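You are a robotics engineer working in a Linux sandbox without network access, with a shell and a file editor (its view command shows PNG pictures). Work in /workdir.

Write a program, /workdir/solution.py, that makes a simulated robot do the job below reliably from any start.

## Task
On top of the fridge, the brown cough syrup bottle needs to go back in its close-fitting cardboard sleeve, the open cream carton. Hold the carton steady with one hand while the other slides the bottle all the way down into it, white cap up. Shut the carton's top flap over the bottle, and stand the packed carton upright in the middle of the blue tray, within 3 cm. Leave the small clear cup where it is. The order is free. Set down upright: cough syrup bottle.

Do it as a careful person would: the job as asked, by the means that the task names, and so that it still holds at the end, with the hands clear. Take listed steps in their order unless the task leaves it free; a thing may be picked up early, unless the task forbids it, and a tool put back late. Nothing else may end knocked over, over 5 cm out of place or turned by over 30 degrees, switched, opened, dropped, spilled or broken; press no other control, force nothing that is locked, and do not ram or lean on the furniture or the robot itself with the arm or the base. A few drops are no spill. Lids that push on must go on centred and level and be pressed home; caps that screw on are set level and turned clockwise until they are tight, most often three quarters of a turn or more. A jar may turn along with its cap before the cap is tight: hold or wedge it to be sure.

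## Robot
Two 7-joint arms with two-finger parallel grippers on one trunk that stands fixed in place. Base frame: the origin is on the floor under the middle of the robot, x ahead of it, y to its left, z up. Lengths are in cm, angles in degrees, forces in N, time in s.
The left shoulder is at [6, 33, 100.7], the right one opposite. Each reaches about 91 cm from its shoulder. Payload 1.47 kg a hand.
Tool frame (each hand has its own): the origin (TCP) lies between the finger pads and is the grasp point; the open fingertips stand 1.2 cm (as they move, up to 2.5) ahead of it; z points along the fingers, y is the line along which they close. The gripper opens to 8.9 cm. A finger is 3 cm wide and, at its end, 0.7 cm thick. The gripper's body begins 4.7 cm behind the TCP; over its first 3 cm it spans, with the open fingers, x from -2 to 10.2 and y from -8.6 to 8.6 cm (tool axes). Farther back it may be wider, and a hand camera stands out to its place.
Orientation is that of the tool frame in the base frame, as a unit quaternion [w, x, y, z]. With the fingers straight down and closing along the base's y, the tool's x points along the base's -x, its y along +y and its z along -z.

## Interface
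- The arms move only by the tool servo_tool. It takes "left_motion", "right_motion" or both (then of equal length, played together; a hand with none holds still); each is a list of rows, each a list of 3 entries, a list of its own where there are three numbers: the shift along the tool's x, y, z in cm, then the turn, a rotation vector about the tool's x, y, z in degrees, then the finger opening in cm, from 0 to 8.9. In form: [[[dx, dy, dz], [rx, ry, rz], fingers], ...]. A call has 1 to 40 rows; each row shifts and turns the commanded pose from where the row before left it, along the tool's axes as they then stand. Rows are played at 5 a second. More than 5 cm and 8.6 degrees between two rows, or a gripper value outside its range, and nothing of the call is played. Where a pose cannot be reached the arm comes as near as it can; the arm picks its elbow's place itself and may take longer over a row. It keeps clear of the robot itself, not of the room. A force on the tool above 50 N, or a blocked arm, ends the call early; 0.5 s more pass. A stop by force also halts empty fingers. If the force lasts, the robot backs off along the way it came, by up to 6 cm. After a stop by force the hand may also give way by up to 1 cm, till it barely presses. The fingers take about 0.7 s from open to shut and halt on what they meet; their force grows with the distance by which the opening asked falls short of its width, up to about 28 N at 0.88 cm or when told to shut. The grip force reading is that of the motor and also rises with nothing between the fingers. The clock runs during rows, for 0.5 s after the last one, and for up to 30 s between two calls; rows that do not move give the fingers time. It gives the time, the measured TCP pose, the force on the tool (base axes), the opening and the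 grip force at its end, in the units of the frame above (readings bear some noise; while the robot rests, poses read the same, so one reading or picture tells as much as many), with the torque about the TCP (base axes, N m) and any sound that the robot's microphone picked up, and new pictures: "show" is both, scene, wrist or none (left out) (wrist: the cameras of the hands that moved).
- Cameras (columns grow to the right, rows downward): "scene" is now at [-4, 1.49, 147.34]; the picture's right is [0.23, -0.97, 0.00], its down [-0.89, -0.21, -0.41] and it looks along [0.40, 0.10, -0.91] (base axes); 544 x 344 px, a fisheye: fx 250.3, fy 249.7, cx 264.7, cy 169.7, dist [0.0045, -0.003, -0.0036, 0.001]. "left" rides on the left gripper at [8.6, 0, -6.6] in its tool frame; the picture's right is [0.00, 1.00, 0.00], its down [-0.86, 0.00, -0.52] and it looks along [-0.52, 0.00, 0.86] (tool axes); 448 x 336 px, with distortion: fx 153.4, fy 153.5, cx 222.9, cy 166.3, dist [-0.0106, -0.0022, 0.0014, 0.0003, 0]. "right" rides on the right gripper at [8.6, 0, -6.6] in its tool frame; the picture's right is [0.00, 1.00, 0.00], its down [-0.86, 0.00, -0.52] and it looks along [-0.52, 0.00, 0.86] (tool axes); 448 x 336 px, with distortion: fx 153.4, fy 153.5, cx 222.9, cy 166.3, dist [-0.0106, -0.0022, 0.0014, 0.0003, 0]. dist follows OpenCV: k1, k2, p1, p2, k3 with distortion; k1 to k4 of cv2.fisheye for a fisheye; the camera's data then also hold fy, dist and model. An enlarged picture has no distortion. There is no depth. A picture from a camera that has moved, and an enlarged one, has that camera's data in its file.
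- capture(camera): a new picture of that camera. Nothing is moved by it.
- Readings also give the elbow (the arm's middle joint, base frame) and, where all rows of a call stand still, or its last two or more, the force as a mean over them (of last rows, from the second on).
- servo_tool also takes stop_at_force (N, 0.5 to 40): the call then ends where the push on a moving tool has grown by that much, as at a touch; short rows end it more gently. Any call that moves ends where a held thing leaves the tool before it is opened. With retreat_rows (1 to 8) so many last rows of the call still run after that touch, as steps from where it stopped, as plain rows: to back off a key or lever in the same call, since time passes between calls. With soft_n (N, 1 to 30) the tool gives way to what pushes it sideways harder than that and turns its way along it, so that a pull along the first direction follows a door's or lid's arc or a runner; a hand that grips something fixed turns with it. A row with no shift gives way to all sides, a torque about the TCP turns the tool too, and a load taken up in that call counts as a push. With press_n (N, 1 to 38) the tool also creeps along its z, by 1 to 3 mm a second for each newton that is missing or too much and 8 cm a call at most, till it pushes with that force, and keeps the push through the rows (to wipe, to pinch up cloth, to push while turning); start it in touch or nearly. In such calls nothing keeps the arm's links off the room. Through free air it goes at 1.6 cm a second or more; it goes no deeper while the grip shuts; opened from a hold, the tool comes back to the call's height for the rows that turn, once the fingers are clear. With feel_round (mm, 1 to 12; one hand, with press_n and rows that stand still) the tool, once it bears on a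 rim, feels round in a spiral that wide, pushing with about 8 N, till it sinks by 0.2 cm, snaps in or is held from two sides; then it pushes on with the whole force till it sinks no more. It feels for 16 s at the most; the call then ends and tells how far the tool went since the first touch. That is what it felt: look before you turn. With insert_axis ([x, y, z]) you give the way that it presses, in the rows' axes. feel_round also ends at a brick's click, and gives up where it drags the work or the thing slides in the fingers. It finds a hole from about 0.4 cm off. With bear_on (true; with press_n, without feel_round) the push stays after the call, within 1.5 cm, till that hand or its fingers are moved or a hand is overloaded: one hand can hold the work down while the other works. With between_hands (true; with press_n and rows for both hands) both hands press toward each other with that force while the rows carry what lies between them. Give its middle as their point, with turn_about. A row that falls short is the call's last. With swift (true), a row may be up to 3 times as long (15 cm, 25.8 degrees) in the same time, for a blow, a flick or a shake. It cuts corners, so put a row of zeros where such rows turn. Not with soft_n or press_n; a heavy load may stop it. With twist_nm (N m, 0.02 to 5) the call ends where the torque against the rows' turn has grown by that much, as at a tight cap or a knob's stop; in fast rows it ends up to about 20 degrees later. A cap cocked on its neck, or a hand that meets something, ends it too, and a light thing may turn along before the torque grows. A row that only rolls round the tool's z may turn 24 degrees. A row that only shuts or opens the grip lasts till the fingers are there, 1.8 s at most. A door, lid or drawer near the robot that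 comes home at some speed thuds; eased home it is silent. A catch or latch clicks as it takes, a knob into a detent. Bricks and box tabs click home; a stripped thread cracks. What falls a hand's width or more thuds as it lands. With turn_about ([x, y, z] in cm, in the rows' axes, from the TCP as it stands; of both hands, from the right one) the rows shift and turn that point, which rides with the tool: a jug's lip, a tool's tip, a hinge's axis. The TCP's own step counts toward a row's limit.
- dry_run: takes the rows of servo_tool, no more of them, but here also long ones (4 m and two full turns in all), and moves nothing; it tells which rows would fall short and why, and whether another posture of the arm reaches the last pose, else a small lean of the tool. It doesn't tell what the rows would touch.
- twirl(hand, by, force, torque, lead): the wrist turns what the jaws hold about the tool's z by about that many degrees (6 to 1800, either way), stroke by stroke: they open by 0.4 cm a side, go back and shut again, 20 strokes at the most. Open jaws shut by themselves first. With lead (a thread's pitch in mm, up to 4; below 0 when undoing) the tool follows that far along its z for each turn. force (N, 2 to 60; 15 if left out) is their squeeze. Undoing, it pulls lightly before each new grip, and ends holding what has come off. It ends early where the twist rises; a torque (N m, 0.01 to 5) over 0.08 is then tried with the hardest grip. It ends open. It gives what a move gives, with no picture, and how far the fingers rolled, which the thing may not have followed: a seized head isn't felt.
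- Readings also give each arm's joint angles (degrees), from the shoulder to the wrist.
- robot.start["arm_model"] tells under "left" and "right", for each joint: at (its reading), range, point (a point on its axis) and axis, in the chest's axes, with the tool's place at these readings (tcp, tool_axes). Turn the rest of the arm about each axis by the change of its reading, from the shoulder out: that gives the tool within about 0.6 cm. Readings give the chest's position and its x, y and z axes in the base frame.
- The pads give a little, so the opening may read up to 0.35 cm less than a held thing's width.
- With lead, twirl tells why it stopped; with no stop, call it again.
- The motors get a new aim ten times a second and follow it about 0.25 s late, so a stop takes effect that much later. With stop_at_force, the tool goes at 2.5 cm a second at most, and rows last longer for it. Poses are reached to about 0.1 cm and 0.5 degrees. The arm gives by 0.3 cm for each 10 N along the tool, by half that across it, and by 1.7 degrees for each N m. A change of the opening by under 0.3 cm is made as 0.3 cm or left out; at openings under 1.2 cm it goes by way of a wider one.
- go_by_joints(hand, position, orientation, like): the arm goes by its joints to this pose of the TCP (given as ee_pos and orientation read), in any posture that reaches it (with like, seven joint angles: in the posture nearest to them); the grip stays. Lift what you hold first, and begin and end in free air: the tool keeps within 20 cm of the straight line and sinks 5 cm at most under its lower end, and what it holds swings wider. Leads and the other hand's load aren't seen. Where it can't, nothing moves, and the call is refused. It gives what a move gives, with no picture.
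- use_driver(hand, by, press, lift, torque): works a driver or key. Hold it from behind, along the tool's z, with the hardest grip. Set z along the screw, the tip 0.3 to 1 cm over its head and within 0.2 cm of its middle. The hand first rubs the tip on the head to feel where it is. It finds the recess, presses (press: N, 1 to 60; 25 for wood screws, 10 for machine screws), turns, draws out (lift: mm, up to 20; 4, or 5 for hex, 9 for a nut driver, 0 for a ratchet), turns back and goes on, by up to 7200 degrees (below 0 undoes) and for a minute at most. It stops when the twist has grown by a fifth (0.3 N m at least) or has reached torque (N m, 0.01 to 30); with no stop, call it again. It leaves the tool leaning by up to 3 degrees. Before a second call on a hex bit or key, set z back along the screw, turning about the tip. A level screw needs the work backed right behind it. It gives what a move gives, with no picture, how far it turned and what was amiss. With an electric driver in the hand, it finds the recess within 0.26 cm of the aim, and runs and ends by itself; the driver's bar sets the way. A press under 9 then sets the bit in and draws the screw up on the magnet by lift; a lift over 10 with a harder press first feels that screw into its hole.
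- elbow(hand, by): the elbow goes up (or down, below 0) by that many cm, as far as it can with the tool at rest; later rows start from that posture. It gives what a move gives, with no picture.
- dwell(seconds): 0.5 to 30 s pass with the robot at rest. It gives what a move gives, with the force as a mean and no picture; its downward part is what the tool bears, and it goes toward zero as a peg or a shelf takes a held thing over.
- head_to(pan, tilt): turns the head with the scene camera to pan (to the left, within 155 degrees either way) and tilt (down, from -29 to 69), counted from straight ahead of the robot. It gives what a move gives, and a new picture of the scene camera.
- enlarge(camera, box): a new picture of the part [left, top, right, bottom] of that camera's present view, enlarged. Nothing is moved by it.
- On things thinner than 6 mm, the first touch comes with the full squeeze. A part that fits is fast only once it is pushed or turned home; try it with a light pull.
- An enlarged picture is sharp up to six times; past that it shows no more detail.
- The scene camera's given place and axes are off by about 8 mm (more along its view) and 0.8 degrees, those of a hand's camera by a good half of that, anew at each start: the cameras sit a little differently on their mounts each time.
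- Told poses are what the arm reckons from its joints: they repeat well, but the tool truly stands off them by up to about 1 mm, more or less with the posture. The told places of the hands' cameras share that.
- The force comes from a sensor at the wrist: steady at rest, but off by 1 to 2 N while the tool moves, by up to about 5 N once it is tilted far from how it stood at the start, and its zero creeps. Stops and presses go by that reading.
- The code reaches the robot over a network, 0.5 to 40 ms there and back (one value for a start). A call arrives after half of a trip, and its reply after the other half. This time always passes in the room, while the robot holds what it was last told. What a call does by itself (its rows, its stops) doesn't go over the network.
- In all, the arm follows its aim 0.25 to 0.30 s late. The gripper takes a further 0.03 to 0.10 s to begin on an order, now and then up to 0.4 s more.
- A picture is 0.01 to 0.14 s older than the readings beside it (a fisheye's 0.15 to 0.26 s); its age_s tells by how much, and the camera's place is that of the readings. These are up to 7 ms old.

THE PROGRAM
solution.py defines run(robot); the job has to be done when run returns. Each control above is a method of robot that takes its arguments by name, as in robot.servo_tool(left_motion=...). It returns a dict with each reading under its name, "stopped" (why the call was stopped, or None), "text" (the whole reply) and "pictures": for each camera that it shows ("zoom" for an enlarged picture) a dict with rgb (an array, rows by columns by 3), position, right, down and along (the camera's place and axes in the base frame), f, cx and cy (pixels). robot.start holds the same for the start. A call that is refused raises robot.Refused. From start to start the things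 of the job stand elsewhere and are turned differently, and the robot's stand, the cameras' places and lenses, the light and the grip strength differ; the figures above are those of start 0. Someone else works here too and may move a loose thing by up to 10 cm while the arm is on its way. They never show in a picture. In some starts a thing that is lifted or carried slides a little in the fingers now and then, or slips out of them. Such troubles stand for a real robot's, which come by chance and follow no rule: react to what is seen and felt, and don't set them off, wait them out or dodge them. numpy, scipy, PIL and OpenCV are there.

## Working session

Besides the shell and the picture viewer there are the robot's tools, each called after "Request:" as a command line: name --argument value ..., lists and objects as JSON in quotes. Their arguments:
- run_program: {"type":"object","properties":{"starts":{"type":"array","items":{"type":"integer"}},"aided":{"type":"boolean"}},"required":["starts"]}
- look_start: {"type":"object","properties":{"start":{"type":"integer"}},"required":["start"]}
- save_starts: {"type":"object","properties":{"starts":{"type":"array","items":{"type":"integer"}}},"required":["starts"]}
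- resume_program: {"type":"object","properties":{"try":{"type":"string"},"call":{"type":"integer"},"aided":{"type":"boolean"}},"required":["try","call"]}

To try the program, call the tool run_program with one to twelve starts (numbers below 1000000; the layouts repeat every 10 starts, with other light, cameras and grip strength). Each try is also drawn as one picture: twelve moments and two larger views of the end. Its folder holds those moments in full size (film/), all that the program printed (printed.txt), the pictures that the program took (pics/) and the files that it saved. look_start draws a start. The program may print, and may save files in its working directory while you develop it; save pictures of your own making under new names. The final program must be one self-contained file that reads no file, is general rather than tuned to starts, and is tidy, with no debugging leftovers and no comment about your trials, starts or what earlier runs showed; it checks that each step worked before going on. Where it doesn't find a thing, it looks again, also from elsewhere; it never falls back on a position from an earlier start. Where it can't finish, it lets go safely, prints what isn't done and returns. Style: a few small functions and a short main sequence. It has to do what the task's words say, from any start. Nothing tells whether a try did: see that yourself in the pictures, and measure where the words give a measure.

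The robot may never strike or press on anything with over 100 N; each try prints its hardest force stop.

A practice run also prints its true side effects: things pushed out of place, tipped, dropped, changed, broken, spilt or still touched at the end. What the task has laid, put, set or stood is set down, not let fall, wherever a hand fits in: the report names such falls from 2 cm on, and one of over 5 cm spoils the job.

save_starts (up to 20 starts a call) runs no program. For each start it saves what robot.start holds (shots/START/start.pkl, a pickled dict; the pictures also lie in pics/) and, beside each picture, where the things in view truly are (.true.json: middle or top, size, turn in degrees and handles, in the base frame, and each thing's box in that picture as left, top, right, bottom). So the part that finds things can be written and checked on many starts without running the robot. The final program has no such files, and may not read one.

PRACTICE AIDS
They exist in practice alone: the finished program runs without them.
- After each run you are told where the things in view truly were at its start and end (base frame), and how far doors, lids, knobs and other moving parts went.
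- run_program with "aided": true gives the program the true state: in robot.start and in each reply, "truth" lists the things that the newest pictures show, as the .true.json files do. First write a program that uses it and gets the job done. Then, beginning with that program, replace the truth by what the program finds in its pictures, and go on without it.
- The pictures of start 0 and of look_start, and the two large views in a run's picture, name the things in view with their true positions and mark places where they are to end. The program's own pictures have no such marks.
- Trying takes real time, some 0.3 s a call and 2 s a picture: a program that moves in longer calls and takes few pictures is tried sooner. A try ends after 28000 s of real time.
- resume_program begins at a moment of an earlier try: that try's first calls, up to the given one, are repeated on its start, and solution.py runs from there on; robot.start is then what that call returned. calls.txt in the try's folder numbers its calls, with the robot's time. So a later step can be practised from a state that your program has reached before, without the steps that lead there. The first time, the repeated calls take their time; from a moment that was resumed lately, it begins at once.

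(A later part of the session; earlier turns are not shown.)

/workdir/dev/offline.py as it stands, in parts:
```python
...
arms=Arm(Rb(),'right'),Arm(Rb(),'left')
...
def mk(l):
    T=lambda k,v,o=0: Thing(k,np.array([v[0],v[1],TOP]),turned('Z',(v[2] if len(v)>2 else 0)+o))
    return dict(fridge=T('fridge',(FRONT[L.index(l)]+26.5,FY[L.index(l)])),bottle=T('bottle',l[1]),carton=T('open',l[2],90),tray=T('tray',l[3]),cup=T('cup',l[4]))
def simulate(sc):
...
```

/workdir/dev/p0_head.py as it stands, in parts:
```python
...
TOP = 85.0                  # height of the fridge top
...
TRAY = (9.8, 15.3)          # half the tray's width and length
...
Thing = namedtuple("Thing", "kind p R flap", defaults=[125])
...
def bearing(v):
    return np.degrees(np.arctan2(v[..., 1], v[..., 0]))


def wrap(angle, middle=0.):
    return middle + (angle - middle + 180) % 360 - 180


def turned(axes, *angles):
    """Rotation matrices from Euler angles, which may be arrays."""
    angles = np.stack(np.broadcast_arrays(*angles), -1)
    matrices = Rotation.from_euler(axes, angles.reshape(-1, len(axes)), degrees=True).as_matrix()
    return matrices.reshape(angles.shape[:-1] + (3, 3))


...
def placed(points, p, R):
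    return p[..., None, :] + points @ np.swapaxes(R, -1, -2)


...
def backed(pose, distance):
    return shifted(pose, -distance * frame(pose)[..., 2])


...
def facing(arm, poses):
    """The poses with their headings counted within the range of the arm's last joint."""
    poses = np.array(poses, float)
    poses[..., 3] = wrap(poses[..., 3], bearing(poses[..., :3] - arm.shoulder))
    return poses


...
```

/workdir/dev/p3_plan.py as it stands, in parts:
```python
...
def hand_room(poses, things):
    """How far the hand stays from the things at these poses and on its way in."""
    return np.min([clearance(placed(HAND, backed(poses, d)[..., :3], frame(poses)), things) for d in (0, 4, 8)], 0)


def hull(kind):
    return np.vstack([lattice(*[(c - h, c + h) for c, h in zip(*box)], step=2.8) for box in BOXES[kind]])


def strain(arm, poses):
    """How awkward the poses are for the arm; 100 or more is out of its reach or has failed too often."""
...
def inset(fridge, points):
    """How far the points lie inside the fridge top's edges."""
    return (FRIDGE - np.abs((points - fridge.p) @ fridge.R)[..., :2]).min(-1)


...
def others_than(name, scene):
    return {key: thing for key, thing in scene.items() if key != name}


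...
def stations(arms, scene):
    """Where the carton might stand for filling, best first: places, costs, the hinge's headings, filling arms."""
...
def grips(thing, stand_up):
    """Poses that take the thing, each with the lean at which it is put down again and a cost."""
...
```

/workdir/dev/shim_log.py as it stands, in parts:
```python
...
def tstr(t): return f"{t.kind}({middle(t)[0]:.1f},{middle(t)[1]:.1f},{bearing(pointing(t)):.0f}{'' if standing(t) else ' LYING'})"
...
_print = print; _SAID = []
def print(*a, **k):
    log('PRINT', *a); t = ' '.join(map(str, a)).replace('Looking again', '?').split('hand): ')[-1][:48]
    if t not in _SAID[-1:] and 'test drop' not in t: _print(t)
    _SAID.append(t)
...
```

Request:
run_program --starts '[36,37,38,39,40,41,42,43,44,45,46,47]'

```text
start 36: the program ran to its end; ended at 196 s after 116 calls; force stops 0; side effects: none; picture: runs/017_start36/film.png
truly, at the start (base frame, cm): cough syrup bottle middle [47.8, 25.4, 89.8], turned 146.0 degrees; opened cough syrup carton middle [52.8, -10.0, 90.3], turned -89.0 degrees; opened cough syrup carton top [52.8, -10.0, 85.3], turned -89.0 degrees; cough syrup carton flap middle [56.6, -9.9, 97.6], turned to 125.0 degrees (shut 0.0, open 170.0); blue stock tray top [72.8, -2.4, 85.3], turned 1.0 degrees; lid middle [47.8, 25.4, 94.2], turned 146.0 degrees; dosing cup middle [50.0, 16.4, 87.1], turned -180.0 degrees
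truly, at the end (base frame, cm): cough syrup bottle middle [73.3, -2.2, 90.6], turned -172.0 degrees; opened cough syrup carton middle [73.3, -2.1, 90.7], turned -65.0 degrees; opened cough syrup carton top [73.3, -2.1, 85.7], turned -65.0 degrees; cough syrup carton flap middle [73.3, -2.1, 96.2], turned to -0.0 degrees (shut 0.0, open 170.0); blue stock tray top [72.8, -2.4, 85.3], turned 1.0 degrees; dosing cup middle [50.0, 16.4, 87.1], turned -180.0 degrees
truly, parts that move: cough syrup carton flap turns from 0 (shut) to 170 (open) degrees: 125 at the start, -0 to 125.5 on the way, -0 at the end; light switch rocker turns from -7 (shut) to 7 (open) degrees: 7 at the start, 7 to 7 on the way, 7 at the end
Done: the packed carton stands in the middle of

start 37: the program ran to its end; ended at 369 s after 212 calls; force stops 0; side effects: none; picture: runs/017_start37/film.png
truly, at the start (base frame, cm): cough syrup bottle middle [49.2, -2.7, 89.8], turned -83.0 degrees; opened cough syrup carton middle [70.7, -17.9, 90.3], turned 27.0 degrees; opened cough syrup carton top [70.7, -17.9, 85.3], turned 27.0 degrees; cough syrup carton flap middle [69.0, -14.5, 97.6], turned to 125.0 degrees (shut 0.0, open 170.0); blue stock tray top [80.4, 2.0, 85.3], turned -180.0 degrees; lid middle [49.2, -2.7, 94.2], turned -83.0 degrees; dosing cup middle [63.4, 22.0, 87.1], turned -180.0 degrees
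truly, at the end (base frame, cm): opened cough syrup carton middle [80.6, 1.9, 90.7], turned -23.0 degrees; opened cough syrup carton top [80.6, 1.9, 85.7], turned -23.0 degrees; cough syrup carton flap middle [80.6, 1.9, 96.2], turned to -0.0 degrees (shut 0.0, open 170.0); blue stock tray top [80.4, 2.0, 85.3], turned -180.0 degrees
truly, parts that move: cough syrup carton flap turns from 0 (shut) to 170 (open) degrees: 125 at the start, -0 to 126.1 on the way, -0 at the end; top supply chest drawer slides from 0 (shut) to 445 (open) mm: 0 at the start, 0 to 0 on the way, 0 at the end; light switch rocker turns from -7 (shut) to 7 (open) degrees: 7 at the start, 7 to 7 on the way, 7 at the end
the held thing left the tool; the commanded pose
Done: the packed carton stands in the middle of

start 38: the program ran to its end; ended at 196 s after 119 calls; force stops 0; side effects: none; picture: runs/017_start38/film.png
truly, at the start (base frame, cm): cough syrup bottle middle [45.1, 13.5, 89.8], turned -114.0 degrees; opened cough syrup carton middle [49.6, -13.8, 90.3], turned 126.0 degrees; opened cough syrup carton top [49.6, -13.8, 85.3], turned 126.0 degrees; cough syrup carton flap middle [46.6, -16.0, 97.6], turned to 125.0 degrees (shut 0.0, open 170.0); blue stock tray top [76.4, 3.1, 85.3], turned 86.0 degrees; lid middle [45.1, 13.5, 94.2], turned -114.0 degrees; dosing cup middle [55.0, 7.8, 87.1], turned -180.0 degrees
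truly, at the end (base frame, cm): opened cough syrup carton middle [76.7, 3.2, 90.7], turned -22.0 degrees; opened cough syrup carton top [76.7, 3.2, 85.7], turned -22.0 degrees; cough syrup carton flap middle [76.7, 3.2, 96.2], turned to -0.0 degrees (shut 0.0, open 170.0); blue stock tray top [76.4, 3.1, 85.3], turned 86.0 degrees
truly, parts that move: cough syrup carton flap turns from 0 (shut) to 170 (open) degrees: 125 at the start, -0 to 125.6 on the way, -0 at the end; light switch rocker turns from -7 (shut) to 7 (open) degrees: 7 at the start, 7 to 7 on the way, 7 at the end
Done: the packed carton stands in the middle of

start 39: the program ran to its end; ended at 237 s after 136 calls; force stops 0; side effects: none; picture: runs/017_start39/film.png
truly, at the start (base frame, cm): cough syrup bottle middle [83.7, 21.2, 89.8], turned -129.0 degrees; opened cough syrup carton middle [65.6, 10.9, 90.3], turned 54.0 degrees; opened cough syrup carton top [65.6, 10.9, 85.3], turned 54.0 degrees; cough syrup carton flap middle [62.6, 13.1, 97.6], turned to 125.0 degrees (shut 0.0, open 170.0); blue stock tray top [81.4, -2.9, 85.3], turned -176.0 degrees; dosing cup middle [66.2, 22.0, 87.1], turned -180.0 degrees
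truly, at the end (base frame, cm): cough syrup bottle middle [81.3, -2.9, 90.6], turned -97.0 degrees; opened cough syrup carton middle [81.4, -3.0, 90.7], turned -68.0 degrees; opened cough syrup carton top [81.4, -3.0, 85.7], turned -68.0 degrees; cough syrup carton flap middle [81.4, -3.0, 96.2], turned to -0.0 degrees (shut 0.0, open 170.0); blue stock tray top [81.4, -2.9, 85.3], turned -176.0 degrees
truly, parts that move: cough syrup carton flap turns from 0 (shut) to 170 (open) degrees: 125 at the start, -0 to 125.5 on the way, -0 at the end; light switch rocker turns from -7 (shut) to 7 (open) degrees: 7 at the start, 7 to 7 on the way, 7 at the end; door lever turns from 0 (shut) to 40 (open) degrees: -0 at the start, -0 to -0 on the way, -0 at the end
Done: the packed carton stands in the middle of

start 40: the program ran to its end; ended at 193 s after 113 calls; force stops 0; side effects: none; picture: runs/017_start40/film.png
truly, at the start (base frame, cm): cough syrup bottle middle [47.6, 24.0, 89.8], turned 179.0 degrees; opened cough syrup carton middle [64.6, -22.9, 90.3], turned 29.0 degrees; opened cough syrup carton top [64.6, -22.9, 85.3], turned 29.0 degrees; cough syrup carton flap middle [62.8, -19.6, 97.6], turned to 125.0 degrees (shut 0.0, open 170.0); blue stock tray top [63.4, 0.6, 85.3], turned -33.0 degrees; lid middle [47.6, 24.0, 94.2], turned 179.0 degrees; dosing cup middle [55.0, 26.8, 87.1], turned -180.0 degrees; blue stock tray middle [63.4, 0.6, 87.5], turned -33.0 degrees
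truly, at the end (base frame, cm): opened cough syrup carton middle [63.8, 0.6, 90.7], turned -29.0 degrees; opened cough syrup carton top [63.8, 0.6, 85.7], turned -29.0 degrees; cough syrup carton flap middle [63.8, 0.6, 96.2], turned to -0.0 degrees (shut 0.0, open 170.0); blue stock tray top [63.4, 0.6, 85.3], turned -33.0 degrees; dosing cup middle [55.0, 26.8, 87.1], turned -180.0 degrees
truly, parts that move: cough syrup carton flap turns from 0 (shut) to 170 (open) degrees: 125 at the start, -0 to 125.5 on the way, -0 at the end; top supply chest drawer slides from 0 (shut) to 445 (open) mm: 0 at the start, 0 to 0 on the way, 0 at the end; light switch rocker turns from -7 (shut) to 7 (open) degrees: 7 at the start, 7 to 7 on the way, 7 at the end
Done: the packed carton stands in the middle of

start 41: the program ran to its end; ended at 209 s after 121 calls; force stops 0; side effects: none; picture: runs/017_start41/film.png
truly, at the start (base frame, cm): cough syrup bottle middle [51.7, 18.2, 89.8], turned -138.0 degrees; opened cough syrup carton middle [48.6, 5.4, 90.3], turned 96.0 degrees; opened cough syrup carton top [48.6, 5.4, 85.3], turned 96.0 degrees; cough syrup carton flap middle [44.9, 5.0, 97.6], turned to 125.0 degrees (shut 0.0, open 170.0); blue stock tray top [72.7, 16.5, 85.3], turned -74.0 degrees; lid middle [51.7, 18.2, 94.2], turned -138.0 degrees; dosing cup middle [50.0, 26.0, 87.1], turned -180.0 degrees
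truly, at the end (base frame, cm): opened cough syrup carton middle [72.8, 16.5, 90.7], turned -14.0 degrees; opened cough syrup carton top [72.8, 16.5, 85.7], turned -14.0 degrees; cough syrup carton flap middle [72.8, 16.5, 96.2], turned to -0.0 degrees (shut 0.0, open 170.0); blue stock tray top [72.7, 16.5, 85.3], turned -74.0 degrees; dosing cup middle [50.0, 26.0, 87.1], turned -180.0 degrees
truly, parts that move: cough syrup carton flap turns from 0 (shut) to 170 (open) degrees: 125 at the start, -0 to 125.6 on the way, -0 at the end; light switch rocker turns from -7 (shut) to 7 (open) degrees: 7 at the start, 7 to 7 on the way, 7 at the end; door lever turns from 0 (shut) to 40 (open) degrees: -0 at the start, -0 to -0 on the way, -0 at the end
Done: the packed carton stands in the middle of

start 42: the program ran to its end; ended at 233 s after 142 calls; force stops 0; side effects: none; picture: runs/017_start42/film.png
truly, at the start (base frame, cm): cough syrup bottle middle [62.3, 7.9, 89.8], turned -168.0 degrees; opened cough syrup carton middle [40.6, -19.8, 90.3], turned -159.0 degrees; opened cough syrup carton top [40.6, -19.8, 85.3], turned -159.0 degrees; cough syrup carton flap middle [42.0, -23.3, 97.6], turned to 125.0 degrees (shut 0.0, open 170.0); blue stock tray top [74.4, -16.8, 85.3], turned -87.0 degrees
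truly, at the end (base frame, cm): cough syrup bottle middle [74.6, -16.7, 90.6], turned -113.0 degrees; opened cough syrup carton middle [74.6, -16.8, 90.7], turned -78.0 degrees; opened cough syrup carton top [74.6, -16.8, 85.7], turned -78.0 degrees; cough syrup carton flap middle [74.6, -16.8, 96.2], turned to -0.0 degrees (shut 0.0, open 170.0); blue stock tray top [74.4, -16.8, 85.3], turned -87.0 degrees
truly, parts that move: cough syrup carton flap turns from 0 (shut) to 170 (open) degrees: 125 at the start, -0 to 125.6 on the way, -0 at the end; light switch rocker turns from -7 (shut) to 7 (open) degrees: 7 at the start, 7 to 7 on the way, 7 at the end
Done: the packed carton stands in the middle of

start 43: the program ran to its end; ended at 191 s after 113 calls; force stops 0; side effects: none; picture: runs/017_start43/film.png
truly, at the start (base frame, cm): cough syrup bottle middle [63.3, 26.4, 89.8], turned 177.0 degrees; opened cough syrup carton middle [57.4, -12.3, 90.3], turned -63.0 degrees; opened cough syrup carton top [57.4, -12.3, 85.3], turned -63.0 degrees; cough syrup carton flap middle [60.7, -10.5, 97.6], turned to 125.0 degrees (shut 0.0, open 170.0); blue stock tray top [75.4, 6.9, 85.3], turned 70.0 degrees; lid middle [63.3, 26.4, 94.2], turned 177.0 degrees
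truly, at the end (base frame, cm): opened cough syrup carton middle [75.7, 7.0, 90.7], turned -21.0 degrees; opened cough syrup carton top [75.7, 7.0, 85.7], turned -21.0 degrees; cough syrup carton flap middle [75.7, 7.0, 96.2], turned to -0.0 degrees (shut 0.0, open 170.0); blue stock tray top [75.4, 6.9, 85.3], turned 70.0 degrees
truly, parts that move: cough syrup carton flap turns from 0 (shut) to 170 (open) degrees: 125 at the start, -0 to 125.5 on the way, -0 at the end; light switch rocker turns from -7 (shut) to 7 (open) degrees: 7 at the start, 7 to 7 on the way, 7 at the end
Done: the packed carton stands in the middle of

start 44: the program ran to its end; ended at 246 s after 142 calls; force stops 0; side effects: none; picture: runs/017_start44/film.png
truly, at the start (base frame, cm): cough syrup bottle middle [50.5, -0.2, 89.8], turned -32.0 degrees; opened cough syrup carton middle [61.6, -22.0, 90.3], turned 92.0 degrees; opened cough syrup carton top [61.6, -22.0, 85.3], turned 92.0 degrees; cough syrup carton flap middle [57.8, -22.1, 97.6], turned to 125.0 degrees (shut 0.0, open 170.0); blue stock tray top [83.4, 9.2, 85.3], turned -166.0 degrees; lid middle [50.5, -0.2, 94.2], turned -32.0 degrees; dosing cup middle [62.9, 22.0, 87.1], turned -180.0 degrees
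truly, at the end (base frame, cm): opened cough syrup carton middle [83.6, 9.3, 90.7], turned -17.0 degrees; opened cough syrup carton top [83.6, 9.3, 85.7], turned -17.0 degrees; cough syrup carton flap middle [83.6, 9.3, 96.2], turned to -0.0 degrees (shut 0.0, open 170.0); blue stock tray top [83.4, 9.2, 85.3], turned -166.0 degrees
truly, parts that move: cough syrup carton flap turns from 0 (shut) to 170 (open) degrees: 125 at the start, -0 to 125.5 on the way, -0 at the end; top supply chest drawer slides from 0 (shut) to 445 (open) mm: 0 at the start, 0 to 0 on the way, 0 at the end; light switch rocker turns from -7 (shut) to 7 (open) degrees: 7 at the start, 7 to 7 on the way, 7 at the end; door lever turns from 0 (shut) to 40 (open) degrees: -0 at the start, -0 to -0 on the way, -0 at the end
Done: the packed carton stands in the middle of

start 45: the program ran to its end; ended at 199 s after 113 calls; force stops 0; side effects: none; picture: runs/017_start45/film.png
truly, at the start (base frame, cm): cough syrup bottle middle [61.0, 20.9, 89.8], turned 6.0 degrees; opened cough syrup carton middle [42.2, -16.6, 90.3], turned 155.0 degrees; opened cough syrup carton top [42.2, -16.6, 85.3], turned 155.0 degrees; cough syrup carton flap middle [40.6, -20.0, 97.6], turned to 125.0 degrees (shut 0.0, open 170.0); blue stock tray top [61.9, -8.3, 85.3], turned -11.0 degrees; lid middle [61.0, 20.9, 94.2], turned 6.0 degrees; dosing cup middle [51.9, 22.0, 87.1], turned -180.0 degrees; blue stock tray middle [61.9, -8.3, 87.5], turned -11.0 degrees
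truly, at the end (base frame, cm): cough syrup bottle middle [62.3, -8.2, 90.6], turned 45.0 degrees; opened cough syrup carton middle [62.2, -8.2, 90.7], turned -67.0 degrees; opened cough syrup carton top [62.2, -8.2, 85.7], turned -67.0 degrees; cough syrup carton flap middle [62.2, -8.2, 96.2], turned to -0.0 degrees (shut 0.0, open 170.0); blue stock tray top [61.9, -8.3, 85.3], turned -11.0 degrees; dosing cup middle [51.9, 22.0, 87.1], turned -180.0 degrees
truly, parts that move: cough syrup carton flap turns from 0 (shut) to 170 (open) degrees: 125 at the start, -0 to 125.5 on the way, -0 at the end; light switch rocker turns from -7 (shut) to 7 (open) degrees: 7 at the start, 7 to 7 on the way, 7 at the end; door lever turns from 0 (shut) to 40 (open) degrees: -0 at the start, -0 to -0 on the way, -0 at the end
Done: the packed carton stands in the middle of

start 46: the program ran to its end; ended at 489 s after 252 calls; force stops 0; side effects: none; picture: runs/017_start46/film.png
truly, at the start (base frame, cm): cough syrup bottle middle [47.8, 25.4, 89.8], turned 146.0 degrees; opened cough syrup carton middle [52.8, -10.0, 90.3], turned -89.0 degrees; opened cough syrup carton top [52.8, -10.0, 85.3], turned -89.0 degrees; cough syrup carton flap middle [56.6, -9.9, 97.6], turned to 125.0 degrees (shut 0.0, open 170.0); blue stock tray top [72.8, -2.4, 85.3], turned 1.0 degrees; lid middle [47.8, 25.4, 94.2], turned 146.0 degrees; dosing cup middle [50.0, 16.4, 87.1], turned -180.0 degrees
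truly, at the end (base frame, cm): cough syrup bottle middle [72.8, -2.5, 90.6], turned 166.0 degrees; opened cough syrup carton middle [72.9, -2.5, 90.7], turned -66.0 degrees; opened cough syrup carton top [72.9, -2.5, 85.7], turned -66.0 degrees; cough syrup carton flap middle [72.9, -2.5, 96.2], turned to -0.0 degrees (shut 0.0, open 170.0); blue stock tray top [72.8, -2.4, 85.3], turned 1.0 degrees; dosing cup middle [50.0, 16.4, 87.1], turned -180.0 degrees
truly, parts that move: cough syrup carton flap turns from 0 (shut) to 170 (open) degrees: 125 at the start, -0 to 125.2 on the way, -0 at the end; light switch rocker turns from -7 (shut) to 7 (open) degrees: 7 at the start, 7 to 7 on the way, 7 at the end
the held thing left the tool; the commanded pose
?: the left hand fell short
the held thing left the tool; the commanded pose
Done: the packed carton stands in the middle of

start 47: the program ran to its end; ended at 257 s after 140 calls; force stops 0; side effects: none; picture: runs/017_start47/film.png
truly, at the start (base frame, cm): cough syrup bottle middle [49.2, -2.7, 89.8], turned -83.0 degrees; opened cough syrup carton middle [70.7, -17.9, 90.3], turned 27.0 degrees; opened cough syrup carton top [70.7, -17.9, 85.3], turned 27.0 degrees; cough syrup carton flap middle [69.0, -14.5, 97.6], turned to 125.0 degrees (shut 0.0, open 170.0); blue stock tray top [80.4, 2.0, 85.3], turned -180.0 degrees; lid middle [49.2, -2.7, 94.2], turned -83.0 degrees; dosing cup middle [63.4, 22.0, 87.1], turned -180.0 degrees
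truly, at the end (base frame, cm): opened cough syrup carton middle [80.7, 2.0, 90.7], turned -23.0 degrees; opened cough syrup carton top [80.7, 2.0, 85.7], turned -23.0 degrees; cough syrup carton flap middle [80.7, 2.0, 96.2], turned to -0.0 degrees (shut 0.0, open 170.0); blue stock tray top [80.4, 2.0, 85.3], turned -180.0 degrees
truly, parts that move: cough syrup carton flap turns from 0 (shut) to 170 (open) degrees: 125 at the start, -0 to 125.6 on the way, -0 at the end; top supply chest drawer slides from 0 (shut) to 445 (open) mm: 0 at the start, 0 to 0 on the way, 0 at the end; light switch rocker turns from -7 (shut) to 7 (open) degrees: 7 at the start, 7 to 7 on the way, 7 at the end
Done: the packed carton stands in the middle of
```

```bash
cd /workdir/runs; cp -r ../dev ../dev_bak017; grep -v "^   z.*hinged" 017_start46/log.txt | grep -n -E "SCENE|PLAN|PRINT|left the tool|dry|short" | cut -c1-260; echo; grep -E "SCENE|PLAN|PRINT|left the tool|dry|short" 017_start37/log.txt | cut -c1-260
```

```text
20:SCENE fridge(64.2,1.6,-0) open(53.1,-10.5,1) bottle(47.9,25.2,-17) tray(73.5,-2.8,1) cup(50.3,16.1,-7) {'scene': array([-0.82,  0.76,  0.  ]), 'left': array([ 0.9 , -0.26, -0.95])}
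21:PLAN carton ('right', array([ 53.11, -10.46,  94.6 ,   0.88,   0.  ]), array([48.51,  3.94, 94.6 , 41.01,  0.  ]), 'lift', 5.0, 'bend', 0) 2.8s
30:#28 47s move<<module> r [52.78 -9.92 99.62] h2 l-0.1 F[-0.4, -0.6, -0.4] w4.22 g0.1 j[7, 10, 21, 101, -4, 70, 27] the held thing left the tool 
31:PRINT Looking again: stopped in row 6 (right hand): the held thing left the tool; the commanded pose is now the measured one
41:SCENE fridge(64.2,1.6,-0) open(53.1,-10.4,1) bottle(47.9,25.2,-1) tray(73.5,-2.8,-179) cup(50.3,16.2,-5) {'scene': array([-0.82,  0.76,  0.  ]), 'left': array([ 0.9 , -0.26, -0.95]), 'right': array([0.61, 0.2 , 0.32])}
42:PLAN carton ('right', array([ 53.11, -10.41,  94.6 ,   1.2 ,  20.  ]), array([48.5 ,  6.32, 94.6 , 42.78, 20.  ]), 'lift', 5.0, 'bend', 0) 6.8s
52:#48 79s move<<module> r [48.53  6.34 99.65] h43 l20.1 F[-0.3, -0.5, -0.2] w4.11 g0.1 j[8, 8, 36, 112, -6, 42, 4] the held thing left the tool 
53:PRINT Looking again: stopped in row 11 (right hand): the held thing left the tool; the commanded pose is now the measured one
73:SCENE fridge(64.1,1.6,-0) bottle(47.9,25.3,-3) tray(73.5,-2.8,-179) cup(50.2,16.2,17) open(54.7,11.5,42 LYING) {'scene': array([-0.44,  0.39,  0.  ]), 'left': array([ 0.86, -0.25, -0.9 ]), 'right': array([0.76, 0.27, 0.29])}
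74:PLAN carton None 0.0s
75:PLAN carton None 0.0s
76:PLAN bottle ('left', array([ 47.86,  25.26,  91.  , -62.63,   0.  ]), array([ 48.43, -12.68,  91.  , -47.12,   0.  ]), 'lift', 11.0, 'bend', 0) 9.9s
85:#73 132s move<<module> l [ 47.82  25.18 101.09] h-62 l0.5 F[-0.4, 0.2, 0.2] w0.0 g16.2 j[9, -10, 1, 120, 1, 69, -52] the held thing left the tool 
86:PRINT Looking again: stopped in row 10 (left hand): the held thing left the tool; the commanded pose is now the measured one
106:SCENE fridge(64.2,1.6,-0) bottle(48.0,25.4,-15) tray(73.5,-2.8,-179) cup(50.3,16.2,-4) open(54.7,11.5,42 LYING) {'scene': array([-0.07,  0.03,  0.  ]), 'left': array([ 0.92, -0.25, -0.95]), 'right': array([0.76, 0.27, 0.29])}
107:PLAN carton None 0.0s
108:PLAN carton ('right', array([51.36,  8.44, 88.3 , 42.29,  0.  ]), array([ 53.16,  -4.67,  91.05, 120.  ,   0.  ]), 'lift', 11.0, 'bend', 8) 5.4s
132:SCENE fridge(64.2,1.6,-0) open(51.2,-1.1,120 LYING) bottle(48.0,25.4,-3) tray(73.6,-2.8,-179) cup(50.3,16.2,-7) {'scene': array([-0.07,  0.03,  0.  ]), 'left': array([ 0.92, -0.25, -0.95]), 'right': array([0.73, 0.27, 0.3 ])}
133:PLAN carton ('left', array([ 50.7 ,  -0.22,  88.73, 120.31, -30.  ]), array([ 49.81,   0.05,  91.  , -36.96,  60.  ]), 'lift', 11.0, 'bend', 0) 6.9s
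144:#123 246s move<<module> l [49.78 -0.04 99.55] h-36 l60.2 F[1.0, 2.5, -0.6] w4.59 g15.1 j[35, -2, 2, 125, -176, 3, 176]  {'left hand out of reach, approached as far as the arm can': 'row 3 (row 3: joint 5, 7 at its end (1 is at the shoulder); short by 1.2 c
145:PRINT Looking again: the left hand fell short
159:SCENE fridge(64.2,1.6,-0) open(51.3,-1.4,122 LYING) bottle(48.0,25.4,-14) tray(73.6,-2.8,-179) cup(50.3,16.2,-5) {'scene': array([-0.07,  0.03,  0.  ]), 'left': array([ 0.94, -0.26, -0.95]), 'right': array([0.73, 0.27, 0.3 ])}
160:PLAN carton ('right', array([ 50.79,  -0.54,  88.73, 121.53, -30.  ]), array([52.19, -1.55, 91.  , 34.26, 60.  ]), 'lift', 11.0, 'bend', 0) 6.5s
175:#151 320s park<clear_hands r [ 35.26 -40.76 116.74] h34 l2.1 F[-0.7, 0.0, -0.2] w7.58 g0.2 j[108, 4, -129, 86, -175, -95, 126]  {'right hand out of reach, approached as far as the arm can': 'row 15 (row 15: joint 5, 6 at its end (1 is at the shoulder); sho
184:SCENE fridge(64.2,1.6,-0) open(53.6,-1.0,34) bottle(48.0,25.4,-10) tray(73.6,-2.8,-179) cup(50.3,16.2,-7) {'scene': array([-0.07,  0.03,  0.  ]), 'left': array([ 0.94, -0.26, -0.95]), 'right': array([0.7 , 0.31, 0.29])}
230:SCENE fridge(64.2,1.6,-0) shut(53.6,-0.9,34) tray(73.6,-2.8,-178) cup(50.3,16.2,-6) {'scene': array([-0.07,  0.03,  0.  ]), 'left': array([ 0.89, -0.25, -0.94]), 'right': array([0.73, 0.31, 0.31])}
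231:PLAN carton ('right', array([53.61, -0.95, 92.4 , 34.45, 35.  ]), array([73.57, -2.8 , 92.7 , 24.09, 35.  ]), 'lift', 11.0, 'bend', 0) 3.2s
240:#220 441s move<<module> r [ 53.25  -0.69 100.81] h34 l34.9 F[-0.6, 0.0, -0.5] w4.14 g0.1 j[9, -2, 25, 127, 2, 20, -1] the held thing left the tool 
241:PRINT Looking again: stopped in row 8 (right hand): the held thing left the tool; the commanded pose is now the measured one
250:SCENE fridge(64.2,1.6,-0) shut(53.3,-1.4,35) tray(73.5,-2.8,-179) cup(50.3,16.2,-6) {'scene': array([-0.07,  0.03,  0.  ]), 'left': array([ 0.89, -0.25, -0.94]), 'right': array([0.76, 0.32, 0.3 ])}
251:PLAN carton ('right', array([53.3 , -1.37, 92.4 , 34.8 , 35.  ]), array([73.54, -2.78, 92.7 , 24.11, 35.  ]), 'lift', 11.0, 'bend', 0) 2.8s
275:SCENE fridge(64.2,1.6,-0) shut(74.1,-2.9,24) tray(73.6,-2.8,1) cup(50.3,16.2,-5) {'scene': array([-0.07,  0.03,  0.  ]), 'left': array([ 0.89, -0.25, -0.94]), 'right': array([0.77, 0.33, 0.3 ])}
276:PRINT Done: the packed carton stands in the middle of the tray.

SCENE fridge(69.4,2.1,-1) open(70.8,-17.8,118) bottle(49.3,-2.6,-10) tray(81.4,2.0,179) cup(64.2,22.1,-4) {'scene': array([-0.69,  0.26,  0.  ]), 'left': array([-0.12,  0.08, -0.33])}
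PLAN bottle ('left', array([ 49.34,  -2.55,  91.  , -39.97,   0.  ]), array([ 49.1 ,  21.4 ,  91.  , -15.06,   0.  ]), 'lift', 5.0, 'bend', 0) 3.2s
SCENE fridge(69.4,2.1,-1) open(70.8,-17.8,118) bottle(49.4,21.4,-6) tray(81.4,2.0,179) cup(64.2,22.1,-5) {'scene': array([-0.69,  0.26,  0.  ]), 'left': array([-0.13,  0.07, -0.34])}
PLAN carton ('right', array([ 70.77, -17.82,  91.  ,  27.57,  65.  ]), array([ 53.7 ,   2.32,  91.  , -23.48,  65.  ]), 'lift', 5.0, 'bend', 8) 9.2s
#57 115s park<clear_hands r [ 35.15 -41.43 116.45] h-23 l1.0 F[0.7, -0.3, -0.4] w7.59 g0.1 j[52, -5, -62, 87, 175, -95, -168]  {'right hand out of reach, approached as far as the arm can': 'row 17 (row 17: joint 5, 6 at its end (1 is at the shoulder); short by
SCENE fridge(69.4,2.2,-1) open(53.9,2.3,67) bottle(49.4,21.4,-6) tray(81.4,1.9,179) cup(64.2,22.1,62) {'scene': array([-0.69,  0.26,  0.  ]), 'left': array([-0.13,  0.07, -0.34]), 'right': array([-0.39, -0.05,  0.38])}
#86 159s fetch_bottle<fill l [ 48.83  21.29 101.07] h7 l0.1 F[0.4, 0.2, -0.3] w0.0 g21.4 j[-2, -7, 17, 117, 2, 70, 20] the held thing left the tool 
PRINT Looking again: stopped in row 5 (left hand): the held thing left the tool; the commanded pose is now the measured one
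SCENE fridge(69.4,2.2,-1) open(54.0,2.3,67) bottle(49.4,21.0,-5) tray(81.4,1.9,179) cup(64.2,22.1,-4) {'scene': array([-0.69,  0.26,  0.  ]), 'left': array([-0.15,  0.08, -0.35]), 'right': array([-0.39, -0.06,  0.36])}
#123 216s fetch_bottle<fill l [ 46.87  13.41 101.19] h53 l0.1 F[0.1, 0.0, -0.5] w0.0 g22.6 j[-1, -5, 26, 114, 2, 70, 77] the held thing left the tool 
PRINT Looking again: stopped in row 6 (left hand): the held thing left the tool; the commanded pose is now the measured one
SCENE fridge(69.4,2.2,-1) open(53.9,2.4,67) bottle(47.4,16.7,-4) tray(81.4,1.9,179) cup(64.2,22.1,-5) {'scene': array([-0.69,  0.26,  0.  ]), 'left': array([-0.16,  0.07, -0.36]), 'right': array([-0.39, -0.05,  0.31])}
SCENE fridge(69.4,2.2,-1) shut(53.9,2.5,67) tray(81.4,1.9,179) cup(64.2,22.1,-5) {'scene': array([-0.69,  0.26,  0.  ]), 'left': array([-0.16,  0.08, -0.38]), 'right': array([-0.39, -0.05,  0.34])}
PLAN carton ('left', array([ 53.91,   2.48,  92.4 , -23.07,  50.  ]), array([ 81.39,   1.92,  92.7 , -22.41,  50.  ]), 'lift', 11.0, 'bend', 0) 2.9s
SCENE fridge(69.4,2.2,-1) shut(81.8,1.8,66) tray(81.4,1.9,179) cup(64.2,22.1,-4) {'scene': array([-0.69,  0.26,  0.  ]), 'left': array([-0.16,  0.07, -0.36]), 'right': array([-0.39, -0.05,  0.34])}
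PRINT Done: the packed carton stands in the middle of the tray.
```

View /workdir/runs/017_start46/film.png

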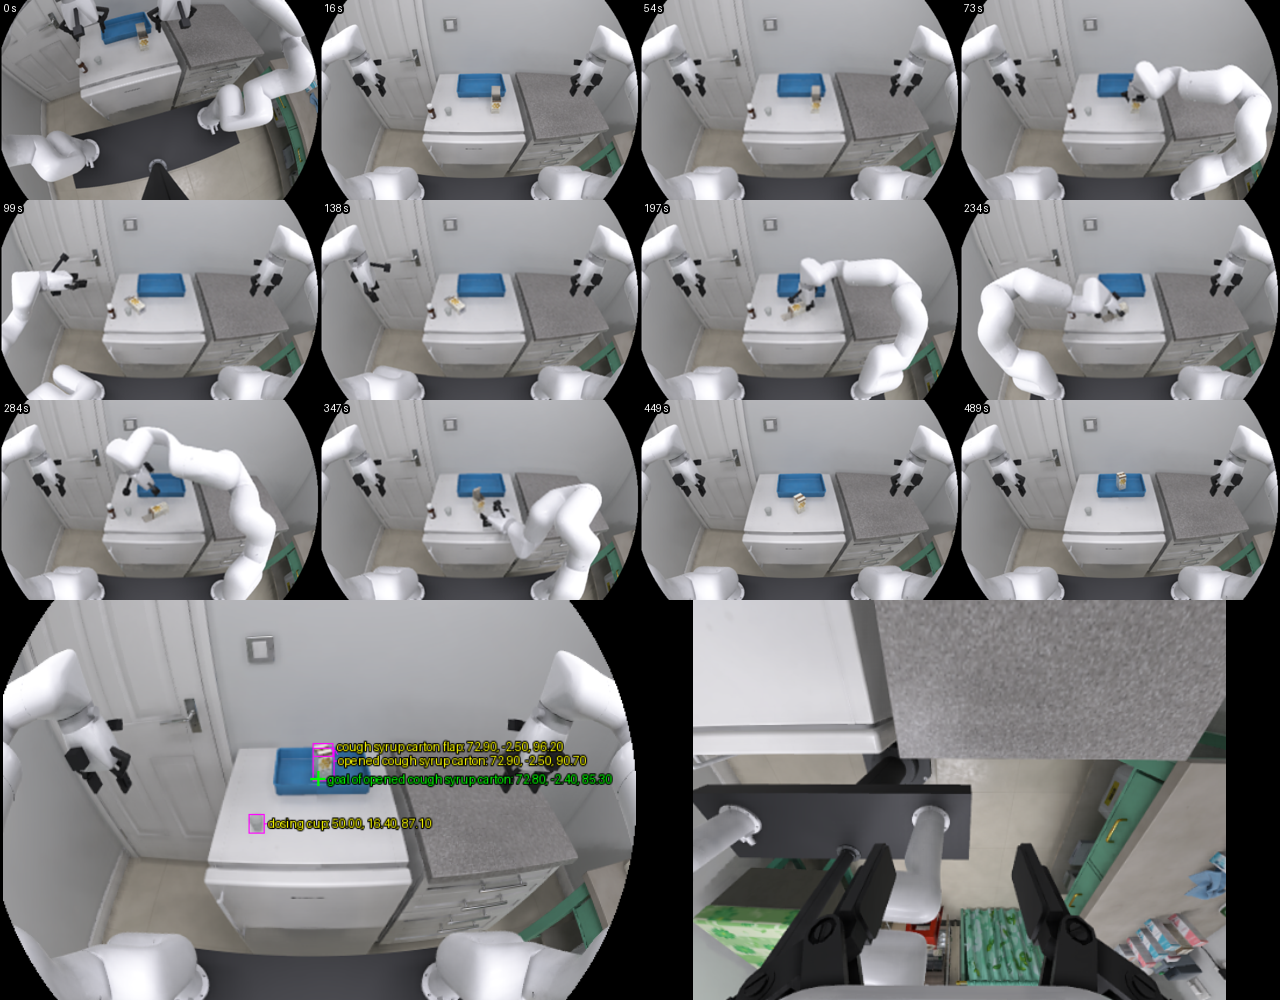

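```bash
cd /workdir/dev; cat offline.py fuzz.py
```

```text
import sys,time,os; sys.path.insert(0,'/workdir'); os.chdir('/tmp')
import pickle, solution as S, numpy as np
from solution import *
class Rb:
    start=pickle.load(open('/workdir/shots/0/start.pkl','rb'))
    def dry_run(s,**k): return {}
arms=Arm(Rb(),'right'),Arm(Rb(),'left')
for a in arms: a.pose=a.rest; a.R=frame(a.rest)
L=[(43,(47.6,24),(64.6,-22.9,29),(63.4,.6,-33),(55,26.8)),(42,(51.7,18.2),(48.6,5.4,96),(72.7,16.5,-74),(50,26)),(38.5,(62.3,7.9),(40.6,-19.8,-159),(74.4,-16.8,-87),(50,7.4)),(49,(63.3,26.4),(57.4,-12.3,-63),(75.4,6.9,70),(71,27)),(46,(50.5,-.2),(61.6,-22,92),(83.4,9.2,-166),(62.9,22)),(35,(61,20.9),(42.2,-16.6,155),(61.9,-8.3,-11),(51.9,22)),(42,(47.8,25.4),(52.8,-10,-89),(72.8,-2.4,1),(50,16.4)),(42,(49.2,-2.7),(70.7,-17.9,27),(80.4,2,180),(63.4,22)),(41,(45.1,13.5),(49.6,-13.8,126),(76.4,3.1,86),(55,7.8)),(46,(83.7,21.2),(65.6,10.9,54),(81.4,-2.9,-176),(66.2,22))]
FRONT=[42.3,37.3,37.6,46.7,47,32.5,37.8,42.8,42.3,47.4]; FY=[2,2,2,7,2,2,2,2,-3,2]
def mk(l):
    T=lambda k,v,o=0: Thing(k,np.array([v[0],v[1],TOP]),turned('Z',(v[2] if len(v)>2 else 0)+o))
    return dict(fridge=T('fridge',(FRONT[L.index(l)]+26.5,FY[L.index(l)])),bottle=T('bottle',l[1]),carton=T('open',l[2],90),tray=T('tray',l[3]),cup=T('cup',l[4]))
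def simulate(sc):
    out=[]; sc=dict(sc)
    for a in arms: a.tried=[]
    for k in range(10):
        try:
            c=sc['carton']; h,f=roles(arms,sc)
            if in_tray(sc): return True,out
            plan=None if h and bottle_ready(f,sc,c.p,bearing(c.R[:,0])) else next_move(arms,sc)
        except Trouble as t: out.append(str(t)); break
        if not plan:
            out.append('pack:'+roles(arms,sc)[0].side[0]); sc.pop('bottle',0); sc['carton']=sc['carton']._replace(kind='shut'); continue
        name,arm,grip,w,end=plan; arm.tried.append(grip); l=in_hand(sc[name],grip); R=frame(end); sc[name]=Thing(l.kind,end[:3]+R@l.p,R@l.R)
        out.append(f"{name[0]}:{arm.side[0]} l{grip[4]:.0f}{'^' if end[4]!=grip[4] else ''} up{w[0,2]-grip[2]:.0f}{'~' if np.linalg.norm(w[1,:2]-w[::2,:2].mean(0))>1 else ''} {tstr(sc[name])[len(sc[name].kind):]}")
    return False,out
if __name__=='__main__':
  for i,l in enumerate(L):
    t=time.time(); S._print(i,*simulate(mk(l)),round(time.time()-t,1))
import os; os.environ["OMP_NUM_THREADS"]="1"; os.environ["OPENBLAS_NUM_THREADS"]="1"
from offline import *
import multiprocessing as mp
mode=sys.argv[1]; N=int(sys.argv[2]); S0=int(sys.argv[3]) if len(sys.argv)>3 else 0
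def ok(sc,name):
    t=sc[name]; pts=placed(hull(t.kind),t.p,t.R)
    if inset(sc['fridge'],pts[pts[:,2]<TOP+5]).min()<(0.5 if name!='tray' else -1): return False
    for n,o in sc.items():
        if n in (name,'fridge'): continue
        if clearance(pts,[o])<1: return False
    for n in ('carton','bottle','cup'):
        if n in sc and (np.abs((middle(sc[n])-sc['tray'].p)@sc['tray'].R)[:2]-TRAY).max()<0: return False
    return True
def make(seed):
    rng=np.random.default_rng(seed); base=mk(L[seed%10])
    while True:
        sc=dict(base)
        name=rng.choice(['carton','bottle','tray','cup'] if mode=='move' else [mode.split('_')[0]])
        t=sc[name]; p=t.p+rng.uniform(3,10)*unit(rng.uniform(0,360))
        if mode=='move': sc[name]=Thing(t.kind,p,turned('Z',rng.uniform(-20,20))@t.R)
        else:
            kind='shut' if mode.endswith('shut') else t.kind
            if kind=='shut': sc.pop('bottle'); p=np.array([rng.uniform(45,70),rng.uniform(-15,15),TOP])
            w=ways([kind],[p],False); sc[name]=w[rng.integers(len(w))]
            if kind=='open' and sc[name].R[2,0]<-.5: continue
        if ok(sc,name): return sc,name
def one(seed):
    sc,name=make(seed); t=time.time(); r=simulate(sc); return seed,name,tstr(sc[name]),r,time.time()-t
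if __name__=='__main__':
    with mp.Pool(2) as p: R=p.map(one,range(S0,S0+N),1)
    S._print('ok',sum(r[3][0] for r in R),'of',N,'steps',np.bincount([len(r[3][1]) for r in R]),'time',max(r[4] for r in R))
    for r in R:
        if not r[3][0] or len(r[3][1])>5: S._print(r[:3],r[3][1][:5])
```

```bash
cd /workdir/dev; cat > fuzz2.py <<'E'
import os; os.environ["OMP_NUM_THREADS"]="1"; os.environ["OPENBLAS_NUM_THREADS"]="1"
from offline import *
import multiprocessing as mp
def stats(sc):
    f,t,c,b,u=[sc[k] for k in ('fridge','tray','carton','bottle','cup')]
    gap=lambda x:(np.linalg.norm(np.maximum(np.abs((x.p-t.p)@t.R)[:2]-TRAY,0)))
    d=lambda a,b:np.linalg.norm((a-b)[:2])
    return np.array([inset(f,placed(hull('tray'),t.p,t.R)).min(),inset(f,c.p),inset(f,b.p),inset(f,u.p),gap(c),gap(b),gap(u),d(c.p,b.p),d(c.p,u.p),d(b.p,u.p),d(c.p,arms[0].shoulder),d(b.p,arms[1].shoulder),min(d(t.p,a.shoulder) for a in arms),b.p[1]-c.p[1]])
ST=np.array([stats(mk(l)) for l in L]); LO=ST.min(0)-.7; HI=np.r_[[99]*10,ST.max(0)[10:13]+2,99]; LO[10:13]=40; LO[13]=0
def make(seed):
    rng=np.random.default_rng(seed); f=np.array([rng.uniform(32,48)+26.5,rng.uniform(-3,7),TOP])
    while True:
        T=lambda k:Thing(k,f+np.r_[rng.uniform(-26,26,2),0],turned('Z',rng.uniform(0,360)))
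        sc=dict(fridge=Thing('fridge',f,np.eye(3)),bottle=T('bottle'),carton=T('open'),tray=T('tray'),cup=T('cup'))
        s=stats(sc)
        if (s>LO).all() and (s<HI).all() and sc['tray'].p[0]>f[0]-6: return sc
def one(seed):
    sc=make(seed); t=time.time(); r=simulate(sc); return seed,' '.join(tstr(x) for x in sc.values()),r,time.time()-t
if __name__=='__main__':
    N=int(sys.argv[1]); S0=int(sys.argv[2])
    if N==0: S._print(ST.round(1))
    with mp.Pool(2) as p: R=p.map(one,range(S0,S0+N),1)
    S._print('ok',sum(r[2][0] for r in R),'of',N,'steps',np.bincount([len(r[2][1]) for r in R]),'time',max([r[3] for r in R]+[0]))
    for r in R:
        if not r[2][0] or len(r[2][1])>5: S._print(r[0],r[1],r[2][1][:4])
E
timeout 100 python3 fuzz2.py 0 0 2>&1 | head -12; timeout 460 python3 fuzz2.py 60 0
```

```text
[[ 4.5  2.5  5.3  2.6  5.5 16.2 11.7 49.9 50.6  7.9 59.5 42.6 65.9 46.9]
 [-0.7 11.3 11.2  3.4 10.9  4.4  6.8 13.2 20.6  8.  57.4 48.  68.7 12.8]
 [-2.   3.  21.5 12.4 18.6 15.5 17.5 35.2 28.8 12.3 37.  61.6 70.3 27.7]
 [ 6.6  8.1  8.   7.4 14.4  5.2  7.6 39.1 41.6  7.7 55.4 57.7 74.2 38.7]
 [ 3.   3.4  3.5  7.4 21.2 24.4  7.3 24.5 44.  25.4 56.7 55.5 81.  21.8]
 [ 0.2  8.8  8.5  7.4  8.  13.2 13.8 41.9 39.8  9.2 39.8 56.3 61.1 37.5]
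 [ 7.5 15.   4.  12.2 10.3 19.6 13.3 35.8 26.5  9.3 52.2 42.5 73.5 35.4]
 [ 5.6  7.5  6.4  7.4  4.6 21.4  8.6 26.3 40.6 28.5 66.5 56.  80.6 15.2]
 [ 3.   7.3  2.8 12.7 13.6 16.6  6.4 27.7 22.3 11.4 47.7 43.7 76.5 27.3]
 [ 6.6 18.2  8.2  7.4  5.   8.6 11.2 20.8 11.1 17.5 74.  78.6 81.2 10.3]]
ok 0 of 0 steps [] time 0
ok 53 of 60 steps [ 0  4  5 22 28  1] time 5.672818660736084
2 fridge(62.7,-0.0,0) bottle(51.7,9.5,-141) open(74.6,-21.2,-153) tray(75.2,0.8,161) cup(39.9,17.4,-161) ['b:l l0 up5 (49.4,21.4,-135)', 'no hand can take what has to be moved']
16 fridge(67.6,1.3,0) bottle(46.7,23.7,-113) open(80.9,-24.2,-76) tray(74.9,6.0,46) cup(59.9,-19.5,-120) ['no hand can take what has to be moved']
26 fridge(66.4,-0.7,0) bottle(45.5,-8.8,-123) open(45.5,-22.9,7) tray(61.8,-2.1,55) cup(90.8,-17.7,25) ['there is no room to fill the carton']
34 fridge(58.6,5.7,0) bottle(75.2,21.2,38) open(71.2,-14.5,-2) tray(56.8,11.4,137) cup(39.5,-7.6,-32) ['there is no room to fill the carton']
36 fridge(61.4,1.0,0) bottle(70.6,2.9,65) open(60.4,-16.4,-16) tray(55.5,7.1,-19) cup(85.3,-17.5,46) ['there is no room to fill the carton']
48 fridge(64.7,3.0,0) bottle(45.3,3.1,11) open(72.4,-21.1,-135) tray(68.2,0.5,47) cup(55.5,22.6,49) ['b:l l0 up5 (49.0,17.2,60)', 'no hand can take what has to be moved']
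50 fridge(71.1,5.3,0) bottle(53.8,-11.0,38) open(79.9,-17.2,-172) tray(66.8,10.6,3) cup(88.4,-0.8,13) ['b:l l0 up5 (50.6,26.7,87)', 'no hand can take what has to be moved']
```

```bash
cd /workdir/dev; cat > dbg1.py <<'E'
import sys; seeds=[int(a) for a in sys.argv[1:]]
from fuzz2 import *
for s in seeds:
    sc=make(s); c=sc['carton']; oth=others_than('carton',sc); S._print(s,[tstr(x) for x in sc.values()])
    out=[]
    for arm in arms[:1]:
        for grip,lean,cost in grips(c,True):
            g=facing(arm,grip); st=max(strain(arm,g),strain(arm,backed(g,8)))
            if st<100: out.append((round(float(st),1),round(g[2]-TOP,1).item(),round(wrap(g[3]-bearing(c.R[:,0]))),round(g[4]),{k:round(float(hand_room(g,[t])),1) for k,t in oth.items() if hand_room(g,[t])<3}))
    for o in sorted(out,key=lambda o:o[0])[:8]: S._print('  ',o)
    try: S._print('   stations',len(stations(arms,sc)[0]))
    except Trouble as t: S._print(t)
E
python3 dbg1.py 2 16 48 50
```

```text
2 ['fridge(62.7,-0.0,0)', 'bottle(51.7,9.5,-141)', 'open(74.6,-21.2,-153)', 'tray(75.2,0.8,161)', 'cup(39.9,17.4,-161)']
   (8.1, 6.0, 90, 65, {'tray': 0.3})
   stations 110
16 ['fridge(67.6,1.3,0)', 'bottle(46.7,23.7,-113)', 'open(80.9,-24.2,-76)', 'tray(74.9,6.0,46)', 'cup(59.9,-19.5,-120)']
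   (0.9, 6.0, 90, 65, {'fridge': 0.0})
   stations 124
48 ['fridge(64.7,3.0,0)', 'bottle(45.3,3.1,11)', 'open(72.4,-21.1,-135)', 'tray(68.2,0.5,47)', 'cup(55.5,22.6,49)']
   (5.4, 6.0, 90, 65, {'fridge': 1.3, 'tray': 0.3})
   stations 14
50 ['fridge(71.1,5.3,0)', 'bottle(53.8,-11.0,38)', 'open(79.9,-17.2,-172)', 'tray(66.8,10.6,3)', 'cup(88.4,-0.8,13)']
   stations 23
```

```bash
cd /workdir/runs/017_start46; ls film | head -20; python3 - <<'E'
import cv2,glob,numpy as np
F=sorted(glob.glob('film/*'))
ims=[cv2.imread(f) for f in F]; print([i.shape for i in ims][:3])
def c(i,x,y,r=60,s=4): return cv2.resize(ims[i][y-r:y+r,max(0,x-r):max(0,x-r)+2*r],None,fx=s,fy=s,interpolation=cv2.INTER_CUBIC)
cv2.imwrite('/workdir/pics/m.png',np.hstack([c(4,105,130),c(5,100,125),c(8,230,115)]))
E
```

```text
00_0s.png
01_16s.png
02_54s.png
03_73s.png
04_99s.png
05_138s.png
06_197s.png
07_234s.png
08_284s.png
09_347s.png
10_449s.png
11_489s.png
[(400, 640, 3), (400, 640, 3), (400, 640, 3)]
```

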